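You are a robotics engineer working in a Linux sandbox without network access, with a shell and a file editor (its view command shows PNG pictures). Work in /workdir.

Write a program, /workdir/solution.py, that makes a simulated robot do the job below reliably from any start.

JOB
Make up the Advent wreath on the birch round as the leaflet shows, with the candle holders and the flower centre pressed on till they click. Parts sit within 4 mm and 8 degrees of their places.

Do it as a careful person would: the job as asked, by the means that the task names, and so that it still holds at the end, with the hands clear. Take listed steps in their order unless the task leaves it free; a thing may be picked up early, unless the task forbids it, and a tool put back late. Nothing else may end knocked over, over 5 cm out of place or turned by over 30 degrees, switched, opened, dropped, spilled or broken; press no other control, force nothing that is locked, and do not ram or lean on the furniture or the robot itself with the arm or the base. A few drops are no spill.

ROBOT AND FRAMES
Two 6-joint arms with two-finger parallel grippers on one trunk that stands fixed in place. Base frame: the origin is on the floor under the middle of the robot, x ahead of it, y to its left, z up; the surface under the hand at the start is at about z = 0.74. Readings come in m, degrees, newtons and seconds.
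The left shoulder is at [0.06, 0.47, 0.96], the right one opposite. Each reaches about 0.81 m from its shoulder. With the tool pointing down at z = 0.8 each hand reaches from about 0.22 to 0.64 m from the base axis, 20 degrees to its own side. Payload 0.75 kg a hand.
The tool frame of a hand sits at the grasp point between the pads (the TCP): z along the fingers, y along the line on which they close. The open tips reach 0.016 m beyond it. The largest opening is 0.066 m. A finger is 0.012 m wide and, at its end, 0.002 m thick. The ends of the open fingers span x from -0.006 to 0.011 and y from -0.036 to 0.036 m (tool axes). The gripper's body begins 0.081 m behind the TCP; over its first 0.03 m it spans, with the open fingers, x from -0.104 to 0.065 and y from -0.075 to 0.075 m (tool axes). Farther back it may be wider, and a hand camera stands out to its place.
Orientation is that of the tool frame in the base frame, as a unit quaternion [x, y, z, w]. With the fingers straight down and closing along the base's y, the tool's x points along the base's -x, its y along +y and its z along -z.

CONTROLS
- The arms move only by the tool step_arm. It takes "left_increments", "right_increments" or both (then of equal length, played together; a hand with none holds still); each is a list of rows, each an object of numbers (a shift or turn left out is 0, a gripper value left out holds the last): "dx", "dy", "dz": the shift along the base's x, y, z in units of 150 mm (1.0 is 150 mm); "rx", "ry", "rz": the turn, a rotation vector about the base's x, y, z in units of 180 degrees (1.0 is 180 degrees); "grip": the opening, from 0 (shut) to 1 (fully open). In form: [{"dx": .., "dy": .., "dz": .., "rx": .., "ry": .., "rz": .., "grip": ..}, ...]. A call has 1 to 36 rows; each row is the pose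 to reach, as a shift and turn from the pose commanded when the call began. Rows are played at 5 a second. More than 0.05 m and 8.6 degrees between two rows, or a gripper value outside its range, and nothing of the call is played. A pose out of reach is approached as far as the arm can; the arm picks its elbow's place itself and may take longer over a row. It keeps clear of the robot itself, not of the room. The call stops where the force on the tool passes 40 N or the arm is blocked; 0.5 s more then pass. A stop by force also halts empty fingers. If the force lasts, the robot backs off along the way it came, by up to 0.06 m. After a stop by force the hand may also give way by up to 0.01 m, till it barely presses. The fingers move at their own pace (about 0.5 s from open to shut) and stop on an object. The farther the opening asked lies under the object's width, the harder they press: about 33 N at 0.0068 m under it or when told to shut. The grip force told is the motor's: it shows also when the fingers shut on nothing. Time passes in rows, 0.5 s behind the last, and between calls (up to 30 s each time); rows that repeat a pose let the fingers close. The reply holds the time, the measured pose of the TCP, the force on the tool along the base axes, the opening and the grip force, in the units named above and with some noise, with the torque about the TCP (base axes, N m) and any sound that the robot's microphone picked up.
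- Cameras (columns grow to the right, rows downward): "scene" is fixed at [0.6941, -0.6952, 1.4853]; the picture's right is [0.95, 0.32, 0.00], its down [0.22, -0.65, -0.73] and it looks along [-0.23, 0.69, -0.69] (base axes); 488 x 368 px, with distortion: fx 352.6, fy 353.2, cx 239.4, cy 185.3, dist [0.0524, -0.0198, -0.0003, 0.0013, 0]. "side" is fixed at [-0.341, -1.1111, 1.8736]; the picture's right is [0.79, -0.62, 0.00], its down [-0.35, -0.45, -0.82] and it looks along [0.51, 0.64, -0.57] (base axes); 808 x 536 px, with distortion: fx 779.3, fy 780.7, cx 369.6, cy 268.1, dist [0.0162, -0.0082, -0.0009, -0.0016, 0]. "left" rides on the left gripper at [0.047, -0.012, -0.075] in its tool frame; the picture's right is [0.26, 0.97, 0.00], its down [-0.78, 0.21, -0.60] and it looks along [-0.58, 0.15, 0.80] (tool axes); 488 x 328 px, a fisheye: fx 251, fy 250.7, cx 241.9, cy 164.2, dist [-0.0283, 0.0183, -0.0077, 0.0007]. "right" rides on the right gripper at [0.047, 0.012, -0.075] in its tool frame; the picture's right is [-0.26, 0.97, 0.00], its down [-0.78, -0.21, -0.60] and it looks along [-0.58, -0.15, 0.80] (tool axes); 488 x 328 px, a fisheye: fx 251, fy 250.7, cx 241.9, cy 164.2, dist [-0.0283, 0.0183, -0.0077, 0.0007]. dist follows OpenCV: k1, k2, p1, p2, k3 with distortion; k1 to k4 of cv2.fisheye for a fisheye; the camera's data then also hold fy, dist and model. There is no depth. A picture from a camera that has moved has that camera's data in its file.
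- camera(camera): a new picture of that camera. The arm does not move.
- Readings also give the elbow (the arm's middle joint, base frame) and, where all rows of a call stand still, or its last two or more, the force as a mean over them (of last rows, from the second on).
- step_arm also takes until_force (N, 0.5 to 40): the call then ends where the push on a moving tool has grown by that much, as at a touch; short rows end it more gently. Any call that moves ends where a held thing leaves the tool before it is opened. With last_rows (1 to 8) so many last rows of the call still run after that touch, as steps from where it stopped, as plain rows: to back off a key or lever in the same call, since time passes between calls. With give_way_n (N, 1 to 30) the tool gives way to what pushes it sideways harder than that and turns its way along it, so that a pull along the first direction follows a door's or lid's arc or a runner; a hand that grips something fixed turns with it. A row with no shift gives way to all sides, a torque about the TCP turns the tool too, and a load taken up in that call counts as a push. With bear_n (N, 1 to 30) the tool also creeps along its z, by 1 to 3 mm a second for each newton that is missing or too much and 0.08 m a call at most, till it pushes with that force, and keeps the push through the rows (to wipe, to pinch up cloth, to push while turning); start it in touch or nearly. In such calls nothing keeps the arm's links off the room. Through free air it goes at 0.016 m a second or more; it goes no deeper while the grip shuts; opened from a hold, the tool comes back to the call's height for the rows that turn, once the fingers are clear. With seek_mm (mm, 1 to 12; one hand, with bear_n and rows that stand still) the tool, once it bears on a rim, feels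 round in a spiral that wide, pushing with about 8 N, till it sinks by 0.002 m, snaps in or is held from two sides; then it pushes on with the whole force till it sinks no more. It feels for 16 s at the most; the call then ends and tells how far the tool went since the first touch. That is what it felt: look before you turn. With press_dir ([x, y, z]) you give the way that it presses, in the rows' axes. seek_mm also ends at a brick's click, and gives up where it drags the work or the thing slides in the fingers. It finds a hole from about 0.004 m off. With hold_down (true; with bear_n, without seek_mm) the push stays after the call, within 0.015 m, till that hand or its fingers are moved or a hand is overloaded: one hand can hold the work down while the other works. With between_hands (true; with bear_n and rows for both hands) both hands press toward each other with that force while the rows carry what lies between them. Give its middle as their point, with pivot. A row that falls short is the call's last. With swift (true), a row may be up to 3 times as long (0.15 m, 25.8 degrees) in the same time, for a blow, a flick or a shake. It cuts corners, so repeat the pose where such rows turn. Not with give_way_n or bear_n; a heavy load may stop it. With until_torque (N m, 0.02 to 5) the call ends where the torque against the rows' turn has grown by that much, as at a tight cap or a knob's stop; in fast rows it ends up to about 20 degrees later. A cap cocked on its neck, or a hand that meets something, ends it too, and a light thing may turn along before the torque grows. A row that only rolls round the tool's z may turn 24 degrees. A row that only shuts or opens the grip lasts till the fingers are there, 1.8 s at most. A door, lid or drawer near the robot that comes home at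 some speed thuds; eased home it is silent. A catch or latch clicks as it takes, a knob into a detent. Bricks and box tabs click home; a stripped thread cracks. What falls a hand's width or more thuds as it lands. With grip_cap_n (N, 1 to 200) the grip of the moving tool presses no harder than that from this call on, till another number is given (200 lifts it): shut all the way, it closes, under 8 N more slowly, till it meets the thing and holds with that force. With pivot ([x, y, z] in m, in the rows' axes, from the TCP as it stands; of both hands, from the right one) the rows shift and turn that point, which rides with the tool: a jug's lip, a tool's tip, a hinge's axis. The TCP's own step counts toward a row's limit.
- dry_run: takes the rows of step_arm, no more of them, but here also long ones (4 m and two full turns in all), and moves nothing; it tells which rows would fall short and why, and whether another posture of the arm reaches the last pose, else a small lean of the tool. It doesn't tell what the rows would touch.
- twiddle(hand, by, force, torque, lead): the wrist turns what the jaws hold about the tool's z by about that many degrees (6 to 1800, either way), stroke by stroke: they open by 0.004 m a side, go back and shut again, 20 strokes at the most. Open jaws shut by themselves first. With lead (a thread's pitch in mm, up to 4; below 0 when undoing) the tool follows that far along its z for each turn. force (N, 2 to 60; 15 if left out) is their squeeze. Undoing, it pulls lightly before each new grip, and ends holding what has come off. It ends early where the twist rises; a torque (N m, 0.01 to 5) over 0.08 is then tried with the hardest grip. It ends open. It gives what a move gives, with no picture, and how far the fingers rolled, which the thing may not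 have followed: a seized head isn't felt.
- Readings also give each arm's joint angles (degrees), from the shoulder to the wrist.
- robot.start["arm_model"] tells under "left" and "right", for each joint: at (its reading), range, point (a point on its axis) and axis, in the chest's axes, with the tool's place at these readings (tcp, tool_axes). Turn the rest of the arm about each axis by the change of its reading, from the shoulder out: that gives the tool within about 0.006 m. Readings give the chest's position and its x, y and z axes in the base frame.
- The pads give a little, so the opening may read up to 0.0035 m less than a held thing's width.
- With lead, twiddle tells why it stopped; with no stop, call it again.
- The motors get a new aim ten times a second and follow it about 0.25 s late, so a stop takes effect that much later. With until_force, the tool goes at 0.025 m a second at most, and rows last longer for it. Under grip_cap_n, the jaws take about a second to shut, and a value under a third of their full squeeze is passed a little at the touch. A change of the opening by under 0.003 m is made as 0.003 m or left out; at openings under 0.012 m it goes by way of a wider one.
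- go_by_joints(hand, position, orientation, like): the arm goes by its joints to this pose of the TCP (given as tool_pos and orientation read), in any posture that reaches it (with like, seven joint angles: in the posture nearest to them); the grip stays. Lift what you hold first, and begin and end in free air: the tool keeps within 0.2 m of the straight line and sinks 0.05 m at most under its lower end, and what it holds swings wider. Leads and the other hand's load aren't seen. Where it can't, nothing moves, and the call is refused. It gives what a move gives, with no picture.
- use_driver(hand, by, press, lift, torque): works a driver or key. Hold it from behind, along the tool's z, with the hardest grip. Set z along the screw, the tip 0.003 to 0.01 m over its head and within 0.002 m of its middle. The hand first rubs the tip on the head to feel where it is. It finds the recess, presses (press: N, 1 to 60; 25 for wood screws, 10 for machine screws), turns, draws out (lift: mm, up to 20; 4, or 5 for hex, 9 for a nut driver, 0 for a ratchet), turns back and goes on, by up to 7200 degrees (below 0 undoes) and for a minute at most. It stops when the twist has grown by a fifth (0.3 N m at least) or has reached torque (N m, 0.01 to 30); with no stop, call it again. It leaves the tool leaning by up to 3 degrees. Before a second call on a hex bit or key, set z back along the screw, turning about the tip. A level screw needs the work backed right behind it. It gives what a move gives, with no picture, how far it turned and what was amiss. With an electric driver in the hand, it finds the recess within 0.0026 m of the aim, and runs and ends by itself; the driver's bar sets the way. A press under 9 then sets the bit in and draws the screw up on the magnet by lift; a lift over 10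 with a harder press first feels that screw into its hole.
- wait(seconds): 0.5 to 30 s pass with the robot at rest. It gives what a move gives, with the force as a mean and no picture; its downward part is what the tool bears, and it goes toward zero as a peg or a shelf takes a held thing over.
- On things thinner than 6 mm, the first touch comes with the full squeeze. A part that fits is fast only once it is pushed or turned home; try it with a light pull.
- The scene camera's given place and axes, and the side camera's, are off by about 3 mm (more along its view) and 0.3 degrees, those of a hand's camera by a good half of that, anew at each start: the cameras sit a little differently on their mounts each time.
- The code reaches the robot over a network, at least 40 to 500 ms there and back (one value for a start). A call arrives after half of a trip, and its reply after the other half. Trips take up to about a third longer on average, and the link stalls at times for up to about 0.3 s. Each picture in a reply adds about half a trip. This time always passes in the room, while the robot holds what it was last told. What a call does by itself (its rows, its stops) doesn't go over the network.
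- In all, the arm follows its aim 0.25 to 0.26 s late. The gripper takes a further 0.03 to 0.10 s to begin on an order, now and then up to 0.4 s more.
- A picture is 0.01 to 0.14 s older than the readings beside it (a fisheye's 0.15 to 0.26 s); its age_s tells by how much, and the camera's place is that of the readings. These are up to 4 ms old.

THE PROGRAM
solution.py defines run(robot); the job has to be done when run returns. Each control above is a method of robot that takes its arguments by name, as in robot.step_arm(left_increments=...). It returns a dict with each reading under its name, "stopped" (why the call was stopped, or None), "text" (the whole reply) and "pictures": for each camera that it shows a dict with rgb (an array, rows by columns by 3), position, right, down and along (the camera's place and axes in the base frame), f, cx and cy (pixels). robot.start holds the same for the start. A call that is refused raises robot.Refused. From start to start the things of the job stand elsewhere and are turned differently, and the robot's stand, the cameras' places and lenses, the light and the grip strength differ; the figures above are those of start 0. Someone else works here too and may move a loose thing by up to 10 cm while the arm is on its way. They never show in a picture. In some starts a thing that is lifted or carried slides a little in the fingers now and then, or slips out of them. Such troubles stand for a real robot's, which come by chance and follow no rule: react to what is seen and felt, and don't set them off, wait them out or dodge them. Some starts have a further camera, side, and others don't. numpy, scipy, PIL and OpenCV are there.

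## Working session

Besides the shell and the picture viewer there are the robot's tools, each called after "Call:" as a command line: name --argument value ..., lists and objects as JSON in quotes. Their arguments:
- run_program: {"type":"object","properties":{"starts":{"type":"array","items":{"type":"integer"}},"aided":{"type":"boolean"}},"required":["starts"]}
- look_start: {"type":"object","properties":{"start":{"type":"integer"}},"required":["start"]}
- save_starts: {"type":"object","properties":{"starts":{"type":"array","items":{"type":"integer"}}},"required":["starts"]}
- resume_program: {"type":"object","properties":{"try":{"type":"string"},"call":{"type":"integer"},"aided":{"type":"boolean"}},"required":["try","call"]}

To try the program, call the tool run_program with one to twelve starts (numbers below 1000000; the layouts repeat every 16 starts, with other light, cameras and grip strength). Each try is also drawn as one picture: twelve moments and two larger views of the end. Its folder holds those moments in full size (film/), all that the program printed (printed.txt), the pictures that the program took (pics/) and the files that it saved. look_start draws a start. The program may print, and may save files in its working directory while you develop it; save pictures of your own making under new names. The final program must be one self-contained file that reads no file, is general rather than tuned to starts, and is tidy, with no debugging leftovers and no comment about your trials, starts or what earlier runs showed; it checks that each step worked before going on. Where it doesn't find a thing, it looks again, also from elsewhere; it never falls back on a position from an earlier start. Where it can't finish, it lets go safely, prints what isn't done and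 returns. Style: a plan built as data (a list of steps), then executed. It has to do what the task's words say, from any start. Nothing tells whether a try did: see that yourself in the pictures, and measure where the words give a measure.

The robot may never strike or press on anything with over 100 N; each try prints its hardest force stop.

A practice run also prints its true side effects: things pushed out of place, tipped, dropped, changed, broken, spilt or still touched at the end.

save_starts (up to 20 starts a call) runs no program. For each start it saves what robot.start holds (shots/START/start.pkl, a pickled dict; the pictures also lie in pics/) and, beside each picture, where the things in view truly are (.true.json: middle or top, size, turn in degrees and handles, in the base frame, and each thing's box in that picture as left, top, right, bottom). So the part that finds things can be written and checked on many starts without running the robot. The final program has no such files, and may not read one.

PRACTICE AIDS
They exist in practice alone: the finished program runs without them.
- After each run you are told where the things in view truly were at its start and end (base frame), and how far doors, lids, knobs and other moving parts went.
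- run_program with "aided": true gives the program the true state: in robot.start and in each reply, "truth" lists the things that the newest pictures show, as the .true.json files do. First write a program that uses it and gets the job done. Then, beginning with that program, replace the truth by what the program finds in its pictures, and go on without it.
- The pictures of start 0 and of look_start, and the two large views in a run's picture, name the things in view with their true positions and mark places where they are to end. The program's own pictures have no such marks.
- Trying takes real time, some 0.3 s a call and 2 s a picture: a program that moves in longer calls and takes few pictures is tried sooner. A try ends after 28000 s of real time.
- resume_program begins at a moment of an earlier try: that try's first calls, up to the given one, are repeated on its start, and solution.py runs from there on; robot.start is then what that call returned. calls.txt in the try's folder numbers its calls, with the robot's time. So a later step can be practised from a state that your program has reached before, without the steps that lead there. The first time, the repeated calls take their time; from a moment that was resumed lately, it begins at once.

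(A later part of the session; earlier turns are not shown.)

```bash
cd /workdir && cat src/a3_arm.py src/a4_world.py
```

```text
# -------------------------------------------------------------------- arms

MAX_OPENING, PRESS_LIMIT = 0.066, 36.0
# How far a joint rests from its aim after being dragged to larger or to smaller angles.
LAG_UP = np.array([-0.22, 0.35, -0.3, -0.25, -0.25, -0.25]) * DEG
LAG_DOWN = np.array([0.2, 2.5, 0.7, 0.25, 0.45, 0.25]) * DEG
PLAY_DOUBT = np.array([0.1, 0.2, 0.3, 0.4, 0.3, 0.3]) * DEG
STIFFNESS = np.array([43, 265, 227, 10, 37, 10])


def between(start, end, pace, spin=6 * DEG):
    """Frames along a straight line, the end included."""
    shift, twist = (end - start)[:3, 3], turn_of(end[:3, :3] @ start[:3, :3].T)
    count = int(np.ceil(max(norm(shift) / pace, norm(twist) / spin, 1)))
    return [pose(start[:3, 3] + share * shift, turn(share * twist) @ start[:3, :3])
            for share in np.arange(1, count + 1) / count]


def sweep(shoulder, start, end, pace=0.03):
    """Joint angles along a straight line in joint space, easing out."""
    for count in range(1, 200):
        path = start + np.sin(np.linspace(0, np.pi / 2, count + 1))[:, None] * (end - start)
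        frames = [forward(shoulder, q) for q in path]
        if all(len(between(a, b, pace)) == 1 for a, b in zip(frames, frames[1:])):
            return list(path[1:])


class Play:
    """Guesses at the two ends of each joint's dead band, sharpened by how the joint answers small moves."""

    def __init__(self, random, lag):
        self.random = random
        self.ends = np.array([LAG_UP, LAG_DOWN])[:, None] + random.normal(size=(400, 6)) * PLAY_DOUBT
        self.ends += random.normal(size=self.ends.shape) * (LAG_DOWN - LAG_UP) / 7
        self.learn(lag, np.zeros(6))

    def moves(self, lag, guesses=None):
        """How far the joints would move from these lags behind their aims, by each guess."""
        low, high = self.ends[:, :guesses]
        return np.clip(lag[..., None, :], low, high) - lag[..., None, :]

    def learn(self, lag, moved):
        odds = (1 + ((self.moves(lag) - moved) / (0.15 * DEG))**2)**-3
        for joint, chance in enumerate((odds / odds.sum(0)).T):
            self.ends[:, :, joint] = self.ends[:, self.random.choice(len(chance), len(chance), p=chance), joint]
        self.ends += self.random.normal(size=self.ends.shape) * 0.04 * DEG


class Arm:
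    """One arm. Joint angles are the motors'; frames are the calibrated ones."""

    def __init__(self, robot, side):
        self.robot, self.side, self.errors = robot, side, np.zeros(12)
        model, start = robot.start["arm_model"][side], robot.start
        self.shoulder = np.array(start["chest position"]) + np.array(model["point"][1]) @ np.array(start["chest axes"])
        self.read(start)
        self.aim = self.q.copy()
        self.mount = inverse(forward(self.shoulder, self.q)) @ camera_frame(start["pictures"][side])
        self.random = np.random.default_rng(0)
        self.home = pose([0.36, 0.5 * np.sign(self.shoulder[1]), 1.0], attitude(0, 10 * DEG))
        self.load = self.white = self.other = self.play = None
        self.clicked = False

    def read(self, reply):
        """Take a reply in; the joint angles are refined by the tool's pose, which is told more finely."""
        mirror = -np.sign(self.shoulder[1])
        q = (np.delete(reply[self.side + "_joint angles"], 2) * [mirror, 1, 1, mirror, 1, mirror] - [0, 0, 90, 0, 0, 0]) * DEG
        told = pose(reply[self.side + "_tool_pos"], Rotation.from_quat(reply[self.side + "_orientation"]).as_matrix())

        def misfit(angles):
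            tool = forward(self.shoulder, angles)
            return np.r_[(tool - told)[:3, 3] / (0.1 * MM), turn_of(tool[:3, :3] @ told[:3, :3].T) / (0.05 * DEG), (angles - q) / (0.04 * DEG)]

        self.q = q - np.linalg.lstsq(jacobian(misfit, q), misfit(q), rcond=None)[0]
        self.width, self.force = reply[self.side + "_width"], np.array(reply[self.side + "_contact_force"])
        self.reply = reply

    def order(self, control, **arguments):
        try:
            reply = getattr(self.robot, control)(**arguments)
        except self.robot.Refused as refusal:
            raise Trouble(f"refused: {refusal}") from refusal
        self.clicked |= "snap" in reply["text"]
        self.read(reply)
        self.other.read(reply)
        return reply

    def tool_at(self, q):
        return forward(self.shoulder, q + self.errors[:6])

    @property
    def tool(self):
        return self.tool_at(self.q)

    @property
    def shape(self):
        """Points on the hand and on its load, in the tool frame."""
        return np.vstack([hand_points(self.width)] + ([self.load.points] if self.load else []))

    def joints_for(self, tool):
        return backward(self.shoulder, tool) - self.errors[:6]

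    def look(self):
        reply = self.robot.camera(camera=self.side)
        self.other.clicked |= "snap" in reply["text"]
        self.clicked |= "snap" in reply["text"]
        return View(reply["pictures"][self.side], self)

    def send(self, frames, grip=None, **options):
        """Play motor frames as the rows of one call."""
        origin, rows = forward(self.shoulder, self.aim), []
        for frame in frames:
            shift, spin = (frame - origin)[:3, 3] / 0.15, turn_of(frame[:3, :3] @ origin[:3, :3].T) / np.pi
            rows.append(dict(zip(("dx", "dy", "dz", "rx", "ry", "rz"), np.r_[shift, spin].round(9).tolist())))
            if grip is not None:
                rows[-1]["grip"] = float(np.clip(grip / MAX_OPENING, 0, 1))
        reply = self.order("step_arm", **{self.side + "_increments": rows}, **options)
        self.aim = self.q.copy() if reply["stopped"] else backward(self.shoulder, frames[-1])
        if reply["stopped"]:
            raise Stopped(reply["stopped"])
        return reply

    def shift(self, shift, rows=1, rest=0, **options):
        origin = forward(self.shoulder, self.aim)
        shares = np.minimum(np.arange(1, rows + rest + 1) / rows, 1)
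        return self.send([shifted(origin, share * np.asarray(shift)) for share in shares], **options)

    def set_grip(self, opening, **options):
        return self.shift(np.zeros(3), grip=opening, **options)

    def pull(self, q, rest=1, **options):
        """Aim at joint angles, whatever holds the arm back."""
        frames = between(forward(self.shoulder, self.aim), forward(self.shoulder, q), 0.006, 2 * DEG)[-30:]
        return self.send(frames + frames[-1:] * rest, **options)

    def relax(self):
        """Aim so that the arm neither moves nor pushes."""
        return self.pull(self.q - (LAG_UP + LAG_DOWN) / 2)

    def drive(self, path, rest=0, **options):
        """Drag the joints along a path of angles, each aim leading by the joint's friction."""
        frames, last, lag = [forward(self.shoulder, self.aim)], self.q, self.q - self.aim
        for q in path:
            moving = np.clip(np.abs(q - last) / (0.15 * DEG), 0, 1)
            lag = np.clip(lag + moving * (np.where(q > last, LAG_UP, LAG_DOWN) - lag), LAG_UP, LAG_DOWN)
            frames += between(frames[-1], forward(self.shoulder, q - lag), 0.049, 8.5 * DEG)
            last = q
        frames = frames[1:] + frames[-1:] * rest
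        for first in range(0, len(frames), 36):
            self.send(frames[first:first + 36], **options)
        self.play = Play(self.random, self.q - self.aim)

    def line(self, tool, pace=0.015, **options):
        self.drive([self.joints_for(frame) for frame in between(self.tool, tool, pace)], **options)

    def glide(self, q, **options):
        self.drive(sweep(self.shoulder, self.q, q), **options)

    def jump(self, q):
        """Go to q by the robot's own planner, which also resets its aim."""
        tool = forward(self.shoulder, q)
        self.order("go_by_joints", hand=self.side, position=tool[:3, 3].tolist(), like=list(self.reply[self.side + "_joint angles"]),
                   orientation=Rotation.from_matrix(tool[:3, :3]).as_quat().tolist())
        self.aim = np.array(q)

    def offset(self, point, target):
        return carry(self.tool, point) - target

    def leverage(self, point):
        """How a point of the tool moves with each joint."""
        return jacobian(lambda q: carry(self.tool_at(q), point), self.q)

    def nudge(self, point, target, weights=(1, 1, 0.5), push=0.0):
        """One shift of the aim that should bring a point of the tool, which bears down with a push, to a target.

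        Shifts are preferred that leave the wrist at rest and the shoulder ready to sink.
        Tells by how many newtons the push has grown, if something held the point up.
        """
        origin, before, moving = forward(self.shoulder, self.aim), self.q, self.leverage(point)
        aiming = jacobian(lambda shift: backward(self.shoulder, shifted(origin, shift)), np.zeros(3))
        wanted, lag, yielding = -self.offset(point, target), before - self.aim, moving[2] / STIFFNESS
        low, high = self.play.ends.mean(1)
        if push:
            lag = np.clip(lag - push * yielding, low, high)
        best = wanted
        for spread in (12 * MM, 5 * MM, 2 * MM, 0.7 * MM):
            shifts = np.vstack([best, best + self.random.normal(size=(1000, 3)) * spread])
            lags = lag - shifts @ aiming.T
            moves = self.play.moves(lags, 16)
            misses = (moves @ moving.T - wanted) * weights
            unrest = np.c_[0.5 * np.maximum(lags[:, 1] - low[1], 0), 0.25 * moves.mean(1)[:, 2:]] * MM / DEG
            best = shifts[np.argmin(norm(misses.mean(1))**2 + 0.3 * misses.var(1).sum(1) + norm(unrest)**2 + 0.001 * norm(shifts)**2)]
        expected = moving @ self.play.moves(lag - aiming @ best).mean(0)
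        debug('nudge', best / MM, 'want', wanted / MM, 'exp', expected / MM, (self.play.moves(lag - aiming @ best).mean(0) / DEG).round(2).tolist())
        self.shift(best, rows=int(norm(best) / 0.008) + 1, rest=1)
        debug('   got', moving @ (self.q - before) / MM, ((self.q - before) / DEG).round(2).tolist())
        return (moving @ (self.q - before) - expected)[2] / (moving[2] @ yielding)

    def steer(self, point, target, weights=(1, 1, 0.5)):
        """A nudge in free air, which also teaches where the joints' dead bands end."""
        before = self.q
        self.nudge(point, target, weights)
        self.play.learn(before - self.aim, self.q - before)

    def settle(self, point, target, tolerance, tries):
        """Steer until a point of the tool is at a target."""
        tolerance = np.asarray(tolerance)
        for _ in range(tries):
            if norm(self.offset(point, target) / tolerance) > 1:
                self.steer(point, target, tolerance.min() / tolerance)

    def sink(self, point, target, force, push=0.0):
        """Take a point of the tool straight down to a target, pushing with no more than a force; tells the push."""
        for _ in range(12):
            height = self.offset(point, target)[2]
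            if height < 0.5 * MM or push > force or self.clicked:
                break
            push = max(push + self.nudge(point, target + max(height - 3 * MM, -1 * MM) * UP, (1, 1, 0.7), push), 0.0)
            debug('  sink', self.offset(point, target) / MM, push, self.force, (self.q - self.aim) / DEG)
        return push

    def press(self, point, spot):
        """Bear down harder and harder till a click, keeping a point of the tool over a spot."""
        with suppress(Stopped):
            for _ in range(25):
                if self.clicked or norm(self.force) > PRESS_LIMIT:
                    break
                moving = self.leverage(point)
                give = moving @ (moving[2] / STIFFNESS)
                self.shift(-2.5 * give * [0.7, 0.7, 1] - 0.7 * self.offset(point, spot) * [1, 1, 0], rows=2, rest=1)
                debug('  press', self.offset(point, spot) / MM, self.force, (self.q - self.aim) / DEG)


# ------------------------------------------------------------------- world

def lathe(rings, count):
    """Points on circles about the z axis, each given by height and radius."""
    circle = heading(np.arange(count) * 2 * np.pi / count)
    return (rings[:, None, :1] * UP + rings[:, None, 1:] * circle).reshape(-1, 3)


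class Kind:
    """A sort of part: convex round pieces, and any leaves.

    A piece has a colour, the mm by which its outline may stray, and rings of (height, radius) in mm above the foot.
    """

    def __init__(self, name, pieces, middle, core, bore=None, leaves=0, leaf=()):
        self.name, self.middle, self.core, self.leaves = name, middle * MM, core * MM, leaves
        self.colour, sections = pieces[-1][0], [np.array(rings, float) for _, _, rings in pieces]
        self.pieces = [(colour, rough * MM, lathe(np.array(rings) * MM, 36)) for colour, rough, rings in pieces]
        self.bore = None if bore is None else np.array(bore) * MM
        if leaves:
            blade = np.array([(x, side * y, z) for x, y, z in leaf for side in (-1, 1)]) * MM
            self.pieces += [(self.colour, 2 * MM, blade @ rot_z(2 * np.pi * k / leaves)) for k in range(leaves)]
            sections.append(np.array([(0, leaf[-1][0] / 2), (0, leaf[-1][0]), (3, leaf[-1][0])]))
        self.rings = np.vstack(sections) * MM
        self.hull = lathe(self.rings, 24 if leaves else 12)
        self.height, self.radius = self.rings.max(0)
        solid = np.zeros((200, 200), np.uint8)
        for rings in sections:
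            fill(solid, np.vstack([rings[:, ::-1], rings[:, ::-1] * [0, 1]]) + [0, 40], 1)
        self.gaps = (distance_transform_edt(1 - solid) - distance_transform_edt(solid) + solid) * MM

    def distance(self, height, radius):
        place = np.stack([height / MM + 40, radius / MM], -1)
        cell = np.clip(place, 0, 199)
        return self.gaps[tuple(np.rint(cell).astype(int).T)].T + norm(place - cell) * MM

    def at(self, middle, axis=UP, spin=0.0):
        return Part(self, pose(middle - self.middle * axis, swing(UP, axis) @ rot_z(spin)))


PIN = ("pin", 0, [(0, 1.9), (0.8, 2.75), (16, 2.75)])
BALL = [(37.7 - 16.75 * np.cos(a), 16.75 * np.sin(a)) for a in np.linspace(0, np.pi, 19)]
GREEN = Kind("green leaf whorl", [("green", 0.5, [(0, 8), (12, 8)])], 4, 34, (12, 2.9), 6,
             [(0, 0, 4), (20, 15, 4), (31, 17.2, 4), (41, 15.8, 4.7), (51, 10.8, 5.2), (58, 5.8, 5.6), (64.3, 0, 6)])
RED = Kind("red petal whorl", [("red", 0.5, [(0, 8), (12, 8)])], 4, 30, (12, 2.9), 7,
           [(0, 0, 4), (17, 13.5, 4), (27, 14.7, 4), (35, 12.5, 4.7), (42, 8.8, 5.2), (47, 4.9, 5.6), (52, 0, 6)])
CENTRE = Kind("flower centre", [("brass", 0.1, [(0, 8.7), (12.5, 8.8), (14.2, 8.6), (17.3, 4.5)])], 8, 8, (0, 3.3))
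HOLDER = Kind("candle holder", [("brass", 0, [(0, 3), (0.6, 3.75), (16, 3.75)]), ("brass", 0.3, [(14.6, 12), (17.1, 18.7), (17.6, 18.7)]),
                                ("brass", 0.8, [(36, 13.7), (37, 13.7)]), ("brass", 0.3, [(16, 12.4), (35, 12.4)])], 26, 13, (36.5, 12.2))
CONE = Kind("pine cone pick", [PIN, ("scales", 1.5, [(15, 9), (19, 15), (26, 17.5), (35, 17.5), (45, 12.5), (54, 5)])], 33, 16)
BAUBLE = Kind("bauble pick", [PIN, ("brass", 0.2, [(15.4, 6), (23, 6)]), ("pink", 0.2, BALL)], 37.7, 17)
CANDLE = Kind("red candle", [("red", 0.1, [(0, 9.5), (1, 10.3), (86, 10.3), (96, 3)])], 48, 10)
ROUND = Kind("birch round", [("wood", 2, [(0, 133), (25, 133)]), ("green", 0, [(25, 3), (58, 3)])], 25, 133)
STOCK = {GREEN: 1, RED: 1, CANDLE: 4, BAUBLE: 4, CONE: 4, HOLDER: 4, CENTRE: 1}


@dataclass(eq=False)
class Part:
    """A part with its frame: the origin is its foot and z is its axis."""
    kind: Kind
    frame: np.ndarray

    @property
    def foot(self):
        return self.frame[:3, 3]

    @property
    def axis(self):
        return self.frame[:3, 2]

    @property
    def middle(self):
        return self.foot + self.kind.middle * self.axis

    @property
    def tilt(self):
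        return angle_between(self.axis, UP)

    @property
    def points(self):
        return carry(self.frame, self.kind.hull)

    def moved(self, frame):
        return Part(self.kind, frame @ self.frame)

    def changed(self, change):
        """The part shifted by change[:3] and turned about its middle by change[3:]."""
        return self.moved(pose(self.middle + change[:3], turn(change[3:])) @ pose(-self.middle))

    def change_from(self, other):
        return np.r_[self.middle - other.middle, turn_of(self.frame[:3, :3] @ other.frame[:3, :3].T)]

    def distance(self, points):
        offset = points - self.foot
        height = offset @ self.axis
        return self.kind.distance(height, norm(offset - height[..., None] * self.axis))


def lattice(xs, ys, zs):
    return np.stack(np.meshgrid(xs, ys, zs), -1).reshape(-1, 3) * MM


def finger_points(opening, side):
    """Points on one finger, in the tool frame."""
    points = []
    for z in (16, 12, 7, 2, -4, -11, -19, -28, -38, -50, -63, -76):
        low, high, thick = (np.interp(z, (-76, -50, 16), ends) for ends in ((-20, -24, -4), (20, 28, 7), (26, 28, 2)))
        points.append(lattice(np.linspace(low, high, 3), side * (opening / MM / 2 + np.array([0, thick])), [z]))
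    return np.vstack(points)


HAND_BODY = np.vstack([lattice((-20, 0, 20), np.linspace(-75, 75, 11), (-100, -76)),
                       lattice((-40, 18), (-22, 0, 22), np.linspace(-230, -85, 7)),
                       lattice((-112, -90, -68), (-22, 0, 22), (-140, -96)),
                       lattice((44, 66), (-20, 0, 20), (-85,)), lattice((57,), (-20, 0, 20), (-73,))])


def hand_points(opening):
    return np.vstack([finger_points(opening, -1), finger_points(opening, 1), HAND_BODY])


def block(x, y, z):
    """A box between these bounds: its frame and half sizes."""
    bounds = np.array([x, y, z], float)
    return pose(bounds.mean(1)), np.diff(bounds)[:, 0] / 2


HOLE_DEPTH = 0.015
MAT_BLOCKS = ([block((-0.16, 0.16), (-0.42, 0.42), (0, MAT_TOP))]
              + [block((-0.12, 0.12), (y - 0.015, y + 0.015), (0, RACK_TOP)) for y in RACK_ROWS])
STATION_BLOCKS = [block((-0.174, 0.062), (0.463, 0.8), (0, 0.823)),
                  (pose([0.185, 0, MAT_TOP], rot_y(31 * DEG)) @ pose([0.1, 0, 0.15]), np.array([0.1, 0.23, 0.16])),
                  block((-0.4, 0.6), (-1, 1), (0, TABLE_TOP))]


class World:
    """What is known of the table: the station, the mat with its racks, the round and the parts."""

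    def __init__(self, arms):
        self.arms, self.calibration = arms, Calibration(arms)
        self.loose, self.filled, self.vanished = [], [], []
        arms[0].other, arms[1].other = arms[1], arms[0]

    def without(self, part):
        other = copy(self)
        other.loose = [loose for loose in self.loose if loose is not part]
        return other

    @property
    def wreath(self):
        return flat_frame(*self.calibration.spot)

    @property
    def parts(self):
        return self.loose + [place.part.moved(self.wreath) for place in self.filled]

    def missing(self, kind):
        return STOCK[kind] - sum(part.kind is kind for part in self.parts)

    def lose(self, part):
        """Note that a part is no longer where it was; the Trouble to raise."""
        self.loose = self.without(part).loose
        self.vanished.append(part)
        return Trouble(f"lost sight of the {part.kind.name}")

    @property
    def mat(self):
        return flat_frame(*self.calibration.mat)

    @property
    def round(self):
        return ROUND.at(self.calibration.middle)

    @property
    def blocks(self):
        mat = self.mat
        return [(mat @ frame, half) for frame, half in MAT_BLOCKS + STATION_BLOCKS]

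    def fixed_distance(self, points):
        gaps = self.round.distance(points)
        for frame, half in self.blocks:
            beyond = np.abs(carry(inverse(frame), points)) - half
            gaps = np.minimum(gaps, norm(np.maximum(beyond, 0)) + np.minimum(beyond.max(-1), 0))
        return gaps

    def in_sight(self, eye, points):
        """Which points no rack, box or leaflet hides from an eye, and which aren't sunk into the round."""
        free = self.round.distance(points) > -1.5 * MM
        for frame, half in self.blocks[1:-1]:
            start, way = carry(inverse(frame), eye), (points - eye) @ frame[:3, :3] + 1e-9
            near, far = (-np.sign(way) * half - start) / way, (np.sign(way) * half - start) / way
            free &= np.maximum(near.max(-1), 0) > np.minimum(far.min(-1), 1)
        return free

    def distance(self, points):
        """How far each point is from everything known."""
        gaps, flat = self.fixed_distance(points), points.reshape(-1, 3)
        low, high = flat.min(0) - 0.1, flat.max(0) + 0.1
        for part in self.parts:
            if np.all((low < part.middle) & (part.middle < high)):
                gaps = np.minimum(gaps, part.distance(points))
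        return gaps

    def clearance(self, points):
        return self.distance(points).min()

    def taken(self, point, margin):
        return any(part.distance(point[None])[0] < margin for part in self.parts)

    def socketed(self, part):
        """Whether a part stands in a hole or a holder, or on the stem."""
        miss = part.foot - np.vstack([self.calibration.holes(), self.calibration.middle])
        return part.tilt < 12 * DEG and np.any((norm(miss[:, :2]) < 5 * MM) & (miss[:, 2] > -0.022) & (miss[:, 2] < 0.033))
```

```bash
cd /workdir && cat src/a5_sight.py src/a6_search.py src/a7_moves.py
```

```text
# ------------------------------------------------------------------- sight

def outline(view, part, spacing=3.0):
    """For each piece: its colour and roughness, points on its share of the silhouette, and their normals in the picture."""
    hulls = []
    for colour, rough, points in part.kind.pieces:
        points = carry(part.frame, points)
        pixels = view.project(points)
        order = cv2.convexHull(np.float32(pixels), returnPoints=False)[:, 0]
        order = np.r_[order, order[0]]
        edges = np.diff(pixels[order], axis=0)
        hulls.append((colour, rough, points[order], pixels[order[:-1]], edges, unit(edges[:, ::-1] * [1, -1])))
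    for colour, rough, points, corners, edges, normals in hulls:
        way = np.r_[0, np.cumsum(norm(edges))]
        stops = np.arange(0, way[-1], spacing)
        rim = np.stack([np.interp(stops, way, axis) for axis in points.T], -1)
        pixels, free = view.project(rim), np.ones(len(rim), bool)
        for *_, other, _, outward in hulls:
            if other is not corners:
                free &= (pixels @ outward.T - np.sum(other * outward, 1)).max(1) > 1.5
        if free.any():
            yield colour, rough, rim[free], normals[np.searchsorted(way, stops[free], "right") - 1]
    if faces(view, part) > 0.2:
        rim = carry(part.frame, lathe(part.kind.bore[None], int(8 + 3 * part.kind.bore[1] / MM)))
        pixels = view.project(rim)
        normals = unit((np.roll(pixels, 1, 0) - np.roll(pixels, -1, 0))[:, ::-1] * [1, -1])
        yield "bore", 0.03 * part.kind.bore[1], rim, normals * np.sign(normals[0] @ (pixels[0] - pixels.mean(0)))


def faces(view, part):
    """How squarely a part's bore is turned to a camera."""
    if part.kind.bore is None:
        return -1
    height = part.kind.bore[0]
    return unit(view.eye - part.foot - height * part.axis) @ part.axis * np.sign(height - part.kind.middle)


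def trace(world, view, part, reach):
    """Outline points and normals, how far along these the picture has its edge, and how surely."""
    found, steps = [], np.arange(-2 * reach - 10, 2 * reach + 11) / 2
    for colour, rough, points, normals in outline(view, part):
        lines = view.project(points)[:, None] + steps[:, None] * normals[:, None]
        clear, shades = cv2.erode(sample(view.clear, lines), np.ones((1, 5))), sample(view.smooth, lines)
        span = 5 if colour == "scales" else 3
        own = cv2.blur(sample(view.colours[colour], lines), (2 * span - 1, 1))
        drop = np.clip(np.roll(own, span, 1) - np.roll(own, -span, 1), 0, 2) / 2
        sharp = norm(np.gradient(shades, axis=1)) / (norm(shades) + 40) / 0.03
        strength = drop if colour == "scales" else np.minimum(2 * drop, 1) * (sharp + 0.3 * drop)
        best = 10 + np.argmax((strength * np.exp(-0.5 * (steps / reach)**2))[:, 10:-10], 1)
        left, peak, right = (strength[np.arange(len(best)), best + k] for k in (-1, 0, 1))
        offset = steps[best] + 0.5 * np.clip((right - left) / (2 * np.maximum(2 * peak - left - right, 1e-6)), -1, 1)
        sure = np.minimum(peak * 2, 1) * clear[np.arange(len(best)), best] * clear[:, len(steps) // 2]
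        sure *= world.in_sight(view.eye, points)
        noise = 0.45 + rough * view.focal[0] / norm(part.middle - view.eye)
        found.append(np.c_[points, normals, offset, sure, np.full(len(best), noise)])
    return np.vstack(found)


def doubt(shift, spin, frame=np.eye(4)):
    """The information in a guess that may be off by these shifts and turns along a frame's axes."""
    axes = np.kron(np.eye(2), frame[:3, :3])
    return axes @ np.diag(np.r_[np.broadcast_to(shift, 3), np.broadcast_to(spin, 3)]**-2.0) @ axes.T


def fit(world, part, views, known, reaches=(10, 6, 4, 3, 2, 2), guess=None):
    """The part moved till its outline lies on the edges in the views."""
    guess = guess or part
    for reach in reaches:
        slopes, rows = [], []
        for view in views:
            found = trace(world, view, part, reach)
            points, normals = found[:, :3], found[:, 3:5]
            push = np.stack([np.sum((view.project(points + d) - view.project(points)) * normals, 1) / 1e-5
                             for d in np.eye(3) * 1e-5], -1)
            slopes.append(np.c_[push, np.cross(points - part.middle, push)])
            rows.append(found[:, 5:])
        slope, (offset, sure, noise) = np.vstack(slopes), np.vstack(rows).T
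        change, astray = np.zeros(6), part.change_from(guess)
        for tolerance in (reach / 2, 1.5, 1.5):
            weighted = slope.T * sure / (1 + ((offset - slope @ change) / noise / tolerance)**2) / noise**2 / 3
            change = np.linalg.solve(known + weighted @ slope, weighted @ offset - known @ astray)
        part = part.changed(change)
    return part


def agreement(world, view, part):
    """The share of a part's visible outline that lies right on edges."""
    found = trace(world, view, part, 3)
    offset, sure, noise = found[:, 5:].T
    shown = sample(view.clear, view.project(found[:, :3])[None])[0] * world.in_sight(view.eye, found[:, :3])
    return np.sum(sure * np.exp(-0.5 * (offset / noise)**2)) / (shown.sum() + 5)


def likeness(view, part):
    """How well a part's pieces are filled with their colours, less the spill around; and the share in view."""
    pixels = [view.project(carry(part.frame, points)) for *_, points in part.kind.pieces]
    labels = np.zeros(view.clear.shape, np.uint8)
    for label, piece in enumerate(pixels, 1):
        fill(labels, piece, label)
    inside = labels > 0
    around = (cv2.dilate(labels, disc(9)) > 0) & ~inside
    own = sum(np.sum((np.minimum(view.colours[colour], 1) * view.clear)[labels == label])
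              for label, (colour, *_) in enumerate(part.kind.pieces, 1))
    spill = np.sum((np.maximum(view.colours[part.kind.colour], 0) * view.clear)[around])
    seen = view.clear[inside].sum()
    return (own - spill) / (seen + 20), seen / max(cv2.contourArea(cv2.convexHull(np.float32(np.vstack(pixels)))), seen, 1)


# ------------------------------------------------------------------ search

def fibonacci(count):
    height = 1 - (2 * np.arange(count) + 1) / count
    return np.sqrt(1 - height**2)[:, None] * heading(np.arange(count) * np.pi * (3 - 5**0.5)) + height[:, None] * UP


AXES = np.vstack([UP, fibonacci(900)[:730]])
AXIS_FRAMES = np.array([swing(UP, axis) for axis in AXES])
REST_TILTS = {CENTRE: (90,), CANDLE: (90,), HOLDER: (45, 104)}


def colour_spots(world, kind, views):
    """Places where the views agree on a kind's colour, the likeliest first."""
    grid = carry(world.mat, lattice(range(-312, 250, 6), range(-540, 660, 6), range(745, 826, 8)))
    height = world.fixed_distance(grid)
    grid = grid[(height > min(kind.middle, kind.core) - 7 * MM) & (height < kind.middle + 5 * MM)]
    votes, voters = np.zeros((2, len(grid)))
    for view in views:
        pixels, far = view.project(grid), norm(grid - view.eye)
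        weight = world.in_sight(view.eye, grid) * np.minimum(0.3 / far, 1)**3
        for size, share in ((0.55, 0.7), (1.0, 0.3)):
            half = (size * kind.core * view.focal[0] / far + 0.5)[:, None]
            low, high = (np.rint(pixels + 0.5 + side * half).astype(int) for side in (-1, 1))
            area = np.prod(high - low, 1)
            (x0, y0), (x1, y1) = (np.clip(corner, 0, view.clear.shape[::-1]).T for corner in (low, high))
            for tally, image in ((votes, view.colours[kind.colour] * view.clear), (voters, view.clear)):
                sums = cv2.integral(image)
                tally += share * weight * (sums[y1, x1] - sums[y0, x1] - sums[y1, x0] + sums[y0, x0]) / area
    scores = votes / (voters + 0.7)
    while scores.max() > -0.1:
        spot = grid[np.argmax(scores)]
        scores[norm(grid - spot) < max(1.4 * kind.core, 0.018)] = -1
        yield spot


def unrest(world, kind, middle, frames):
    """For each turn of a part about its middle: how many mm it is sunk in, hovering or free to topple."""
    points = middle + (kind.hull - kind.middle * UP) @ frames.transpose(0, 2, 1)
    axes, gaps = frames[:, :, 2], world.distance(points)
    falling = unit(axes * axes[:, 2:] - UP)
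    body = kind.hull[:, 2] > kind.middle / 2
    topple = world.distance(points[:, body] + 4 * MM * falling[:, None]).min(1) + 1.5 * MM
    propped = gaps[:, kind.hull[:, 2] < 1 * MM].min(1) * (axes[:, 2] > np.cos(70 * DEG))
    faults = [-gaps.min(1) - 2.5 * MM, np.maximum(gaps.min(1), propped) - 2.5 * MM, topple * (np.abs(axes[:, 2]) < np.cos(12 * DEG))]
    return np.sum(np.clip(faults, 0, 12 * MM), 0) / MM


def pin_signs(world, view, kind, middle, axes=AXES):
    """For each axis, how much a view speaks for a pick's pin (and cap) lying along it."""
    points = middle + (np.linspace(1.5, 20 if kind is BAUBLE else 13, 9)[:, None] * MM - kind.middle) * axes[:, None]
    rays = unit(points - view.eye)
    passing = np.sum((middle - points) * rays, -1)
    hidden = (passing < 0) & (norm(middle - points - passing[..., None] * rays) < kind.core + 2 * MM)
    flank = unit(np.cross(axes[:, None], rays)) * 5.5 * MM
    pixels = view.project(points)
    left, centre, right = (sample(view.colours["pin"], view.project(points + side * flank)) for side in (-1, 0, 1))
    signs = np.clip((centre - np.maximum(left, right)) * 1.5, -0.3, 1.3) - 0.3
    if kind is BAUBLE:
        signs[:, -3:] = sample(view.colours["brass"], pixels[:, -3:])
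    return np.mean(signs * sample(view.clear, pixels) * ~hidden * world.in_sight(view.eye, points), 1)


def bore_sign(view, part):
    """How much a view speaks for the bore of the flower centre being at this end."""
    inner, outer = (sample(view.colours["bore"], view.project(carry(part.frame, lathe(np.array([[0, radius]]), 12)))[None]).mean()
                    for radius in (1.3 * MM, 6.5 * MM))
    shown = sample(view.clear, view.project(part.foot)[None, None])[0, 0]
    return np.clip(inner - outer - 0.7, -1, 1) * np.clip(3 * faces(view, part) - 0.6, 0, 1) * shown


def match(world, part, views):
    """How much like the part the views look where it should be; near views count more."""
    scores, shares = np.array([likeness(view, part) for view in views]).T
    weights = shares * [world.in_sight(view.eye, part.points + 3 * MM * UP).mean()**2 / norm(view.eye - part.middle)**2 for view in views]
    return scores @ weights / (weights.sum() + 1.5)


def showing(world, views, point, count):
    """The nearest views that show a point."""
    shown = [view for view in views if sample(view.clear, view.project(point)[None, None]) > 0.5 and world.in_sight(view.eye, point + 6 * MM * UP)]
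    return sorted(shown, key=lambda view: norm(view.eye - point))[:count]


def recognise(world, kind, middle, views):
    """The resting pose of a part near a point that explains the views best, how well, and whether its ends are certain."""
    loose, level = doubt(12 * MM, 0.3), doubt(12 * MM, (0.03, 0.03, 0.3))
    if kind.leaves:
        seeds = [kind.at(middle, UP, spin) for spin in np.arange(4) * np.pi / 2 / kind.leaves]
        parts = [fit(world, seed, views, doubt(20 * MM, (0.1, 0.1, 0.5)), (14, 10, 10, 6, 4, 3, 2, 2)) for seed in seeds]
    elif kind in REST_TILTS:
        axes = [np.sin(tilt * DEG) * heading(k * np.pi / 4) + np.cos(tilt * DEG) * UP for tilt in REST_TILTS[kind] for k in range(8)]
        parts = [fit(world, kind.at(middle, axis), views[:3], loose, (10, 6, 4)) for axis in axes + [-UP]]
        parts = sorted(parts, key=lambda part: -match(world, part, views[:3]))[:3]
        parts = [fit(world, part, views, loose, (6, 4, 2, 2)) for part in parts] + [fit(world, kind.at(middle), views, level)]
    else:
        parts = [fit(world, kind.at(middle), views, level)]
        part = parts[0]
        for _ in range(2):
            signs = sum(pin_signs(world, view, kind, part.middle) * min(0.2 / norm(view.eye - part.middle), 1) for view in views)
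            support = signs - 0.08 * unrest(world, kind, part.middle, AXIS_FRAMES)
            part = fit(world, kind.at(part.middle, AXES[np.argmax(support)]), views, doubt(5 * MM, 0.07), (6, 3, 2))
        parts.append(part)

    def judged(part):
        socketed = world.socketed(part)
        faults = -5 if socketed else unrest(world, kind, part.middle, part.frame[None, :3, :3])[0]
        sign = signs[np.argmax(AXES @ part.axis)] if kind in (CONE, BAUBLE) else 0
        sign += sum(bore_sign(view, part) for view in views) if kind is CENTRE else 0
        merit = match(world, part, views) - 0.02 * faults + 0.25 * np.clip(sign, -1, 1.5) - 0.03 * part.tilt
        certain = socketed or sign > 0.6 or (kind not in (CONE, BAUBLE) and (kind is not CENTRE or part.tilt < 20 * DEG))
        return part, merit, certain and merit > 0.4

    return max(map(judged, parts), key=lambda verdict: verdict[1])


def unmixed(world, views, kind):
    """The views without the known parts that have the colour of a kind."""
    return [view.without(*(part.points for part in world.parts if part.kind.colour == kind.colour)) for view in views]


def take_stock(world, views, kinds):
    """Add the missing parts that the views show to the world's loose ones."""
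    for kind in filter(world.missing, kinds):
        rest = unmixed(world, views, kind)
        slots = list(world.calibration.holes()[CANDLE_SLOTS] + (kind.middle - HOLE_DEPTH) * UP) if kind is CANDLE else []
        for spot in islice(chain(slots, colour_spots(world, kind, rest)), 30):
            near = showing(world, rest, spot, 4)
            dismissed = sum(part.kind is kind and norm(part.middle - spot) < 0.02 for part in world.vanished) > 1
            if len(near) > 1 and not dismissed and not world.taken(spot, 5 * MM):
                part, merit, _ = recognise(world, kind, spot, near)
                if merit > 0.3 and not world.taken(part.middle, 2 * MM):
                    world.loose.append(part)
            if not world.missing(kind):
                break


def in_hand(world, views, held):
    """The pose of a held part in the tool frame, and its likeness; the first view is that hand's own."""
    tool = views[0].tool
    guess = held.moved(tool)
    known = doubt(np.array([2.5, 1.5, 2.5]) * MM, np.array([2, 10, 2]) * DEG, tool)
    slides = [slide * guess.axis for slide in (0, 0.007, -0.007, -0.014)]
    seeds = [np.r_[slide, 0, 0, 0] for slide in slides] + [np.r_[0, 0, 0, tip * tool[:3, 1]] for tip in (-0.8, -0.5, -0.25, 0.25, 0.5, 0.8)]

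    def alike(part):
        return np.mean([likeness(view, part)[0] for view in views])

    def score(part):
        edges = np.mean([agreement(world, view, part) for view in views])
        pin = np.mean([pin_signs(world, view, part.kind, part.middle, part.axis[None]) for view in views]) if part.kind in (CONE, BAUBLE) else 0
        return edges + 0.5 * alike(part) + 0.15 * pin - 4 * norm(part.middle - guess.middle) - 0.1 * angle_between(part.axis, guess.axis)

    part = max((fit(world, guess.changed(seed), views, known, (8, 5, 3, 3)) for seed in seeds), key=score)
    part = fit(world, part, views, known, (3, 2, 2), guess)
    return part.moved(inverse(tool)), alike(part)


# ------------------------------------------------------------------ travel

TRAVEL_GAP, PARTS_TOP = 0.018, 0.797


def raised(arm, tool, lift):
    """A tool frame lifted, and drawn in as far as the arm's reach demands."""
    tool = shifted(tool, lift * UP)
    wrist = tool[:3, 3] - WRIST_TO_TCP * tool[:3, 2] - arm.shoulder
    excess = norm(wrist[:2]) - np.sqrt((WRIST_REACH - 2 * MM)**2 - wrist[2]**2)
    return shifted(tool, -max(excess, 0) * heading(bearing(wrist)))


def travel(world, arm, tool, opening=None, alone=True, **options):
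    """Go to a tool frame over everything on the table, as low as is safe."""
    other = arm.other
    if alone:
        park(world, other)
    shape = np.vstack([arm.shape, hand_points(opening)]) if opening else arm.shape
    start, neighbour = arm.tool, cKDTree(carry(other.tool, other.shape))

    def gaps(frame):
        """The room to all that is known, and the height over small parts that may not be."""
        points = carry(frame, shape)
        room = min(world.clearance(points), neighbour.query(points, distance_upper_bound=0.05)[0].min() - 0.012)
        return np.array([room, points[:, 2].min() - PARTS_TOP])

    at_start, at_end = (np.minimum(gaps(end), TRAVEL_GAP) - 2 * MM for end in (start, tool))
    for level in (0, 0.82, 0.85, 0.88, 0.91, 0.95, 1.0):
        up, down = (raised(arm, end, max(level - end[2, 3], 0)) for end in (start, tool))
        rise = between(start, up, 0.02) if level > start[2, 3] else []
        fall = between(down, tool, 0.015) if level > tool[2, 3] else []
        across = sweep(arm.shoulder, arm.joints_for(up), arm.joints_for(down))
        frames, needs = [arm.tool_at(q) for q in across], [at_start] * len(rise) + [at_end] * len(fall)
        for frame in frames:
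            ramps = [least + 0.3 * norm((frame - end)[:3, 3]) for least, end in ((at_start, start), (at_end, tool))]
            needs.append(np.minimum(np.min(ramps, axis=0), TRAVEL_GAP))
        if all(np.all(gaps(frame) > need) for frame, need in zip(rise + fall + frames, needs)):
            break
    else:
        if tool is not arm.home:
            raise Trouble("no free way")
    arm.drive([arm.joints_for(frame) for frame in rise] + across + [arm.joints_for(frame) for frame in fall],
              grip=opening, **options)


def park(world, arm):
    if norm(arm.tool[:3, 3] - arm.home[:3, 3]) > 0.05:
        travel(world, arm, arm.home, alone=False)


def at_ease(arm, tool):
    """How awkward a tool frame is for an arm; None if it is out of reach."""
    q = solve(arm.shoulder, tool)
    if q is None:
        return None
    stretch = norm(tool[:3, 3] - WRIST_TO_TCP * tool[:3, 2] - arm.shoulder)
    return (max(0, stretch - 0.555) / 0.025)**2 + (max(0, 28 * DEG - q[4]) / (9 * DEG))**2 + (q[3] / 2.2)**2 + (q[5] / 3)**2


def looking(arm, target, yaw, lean, distance, below=17 * DEG):
    """The tool frame whose camera has a target this far off, in the clear part of its picture."""
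    rotation = attitude(yaw, lean)
    return pose(target - rotation @ (distance * np.array([-np.sin(below), 0, np.cos(below)]) + arm.mount[:3, 3]), rotation)


def face(world, arm, target, aside, dip, distance, beside=None):
    """Turn a camera on a target from as near to the wished side, dip and distance as is free and in reach.

    Points that the other hand may take up are given as beside; without them it is parked.
    """
    options, shape = [], hand_points(MAX_OPENING)
    neighbour = cKDTree(np.zeros((1, 3)) if beside is None else beside)
    for astray in np.arange(-90, 91, 15) * DEG:
        for steeper in np.array([-12, 0, 12, 25, 40]) * DEG:
            for farther in (0, 0.03, 0.07):
                for below in np.array([12, 24, 36]) * DEG:
                    yaw = bearing(target - arm.shoulder) + aside + astray
                    tool = looking(arm, target, yaw, np.pi / 2 - dip - steeper - below, distance + farther, below)
                    effort = at_ease(arm, tool)
                    if effort is not None:
                        options.append((0.15 * effort + (astray / 0.6)**2 + (steeper / 0.25)**2 + farther / 0.04 + 2 * abs(below - 0.4), tool))
    for _, tool in sorted(options, key=lambda option: option[0]):
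        eye = carry(tool, arm.mount[:3, 3])
        sight, hand = target + unit(eye - target) * np.arange(0.03 if beside is not None else 0.045, distance, 0.01)[:, None], carry(tool, shape)
        if world.clearance(sight) > 6 * MM and world.clearance(hand) > 0.02 and neighbour.query(hand)[0].min() > 0.035:
            travel(world, arm, tool, opening=MAX_OPENING, alone=beside is None, rest=1)
            return True
    return False


def look_at(world, arm, target, aside, dip, distance):
    return arm.look() if face(world, arm, target, aside, dip, distance) else None
```

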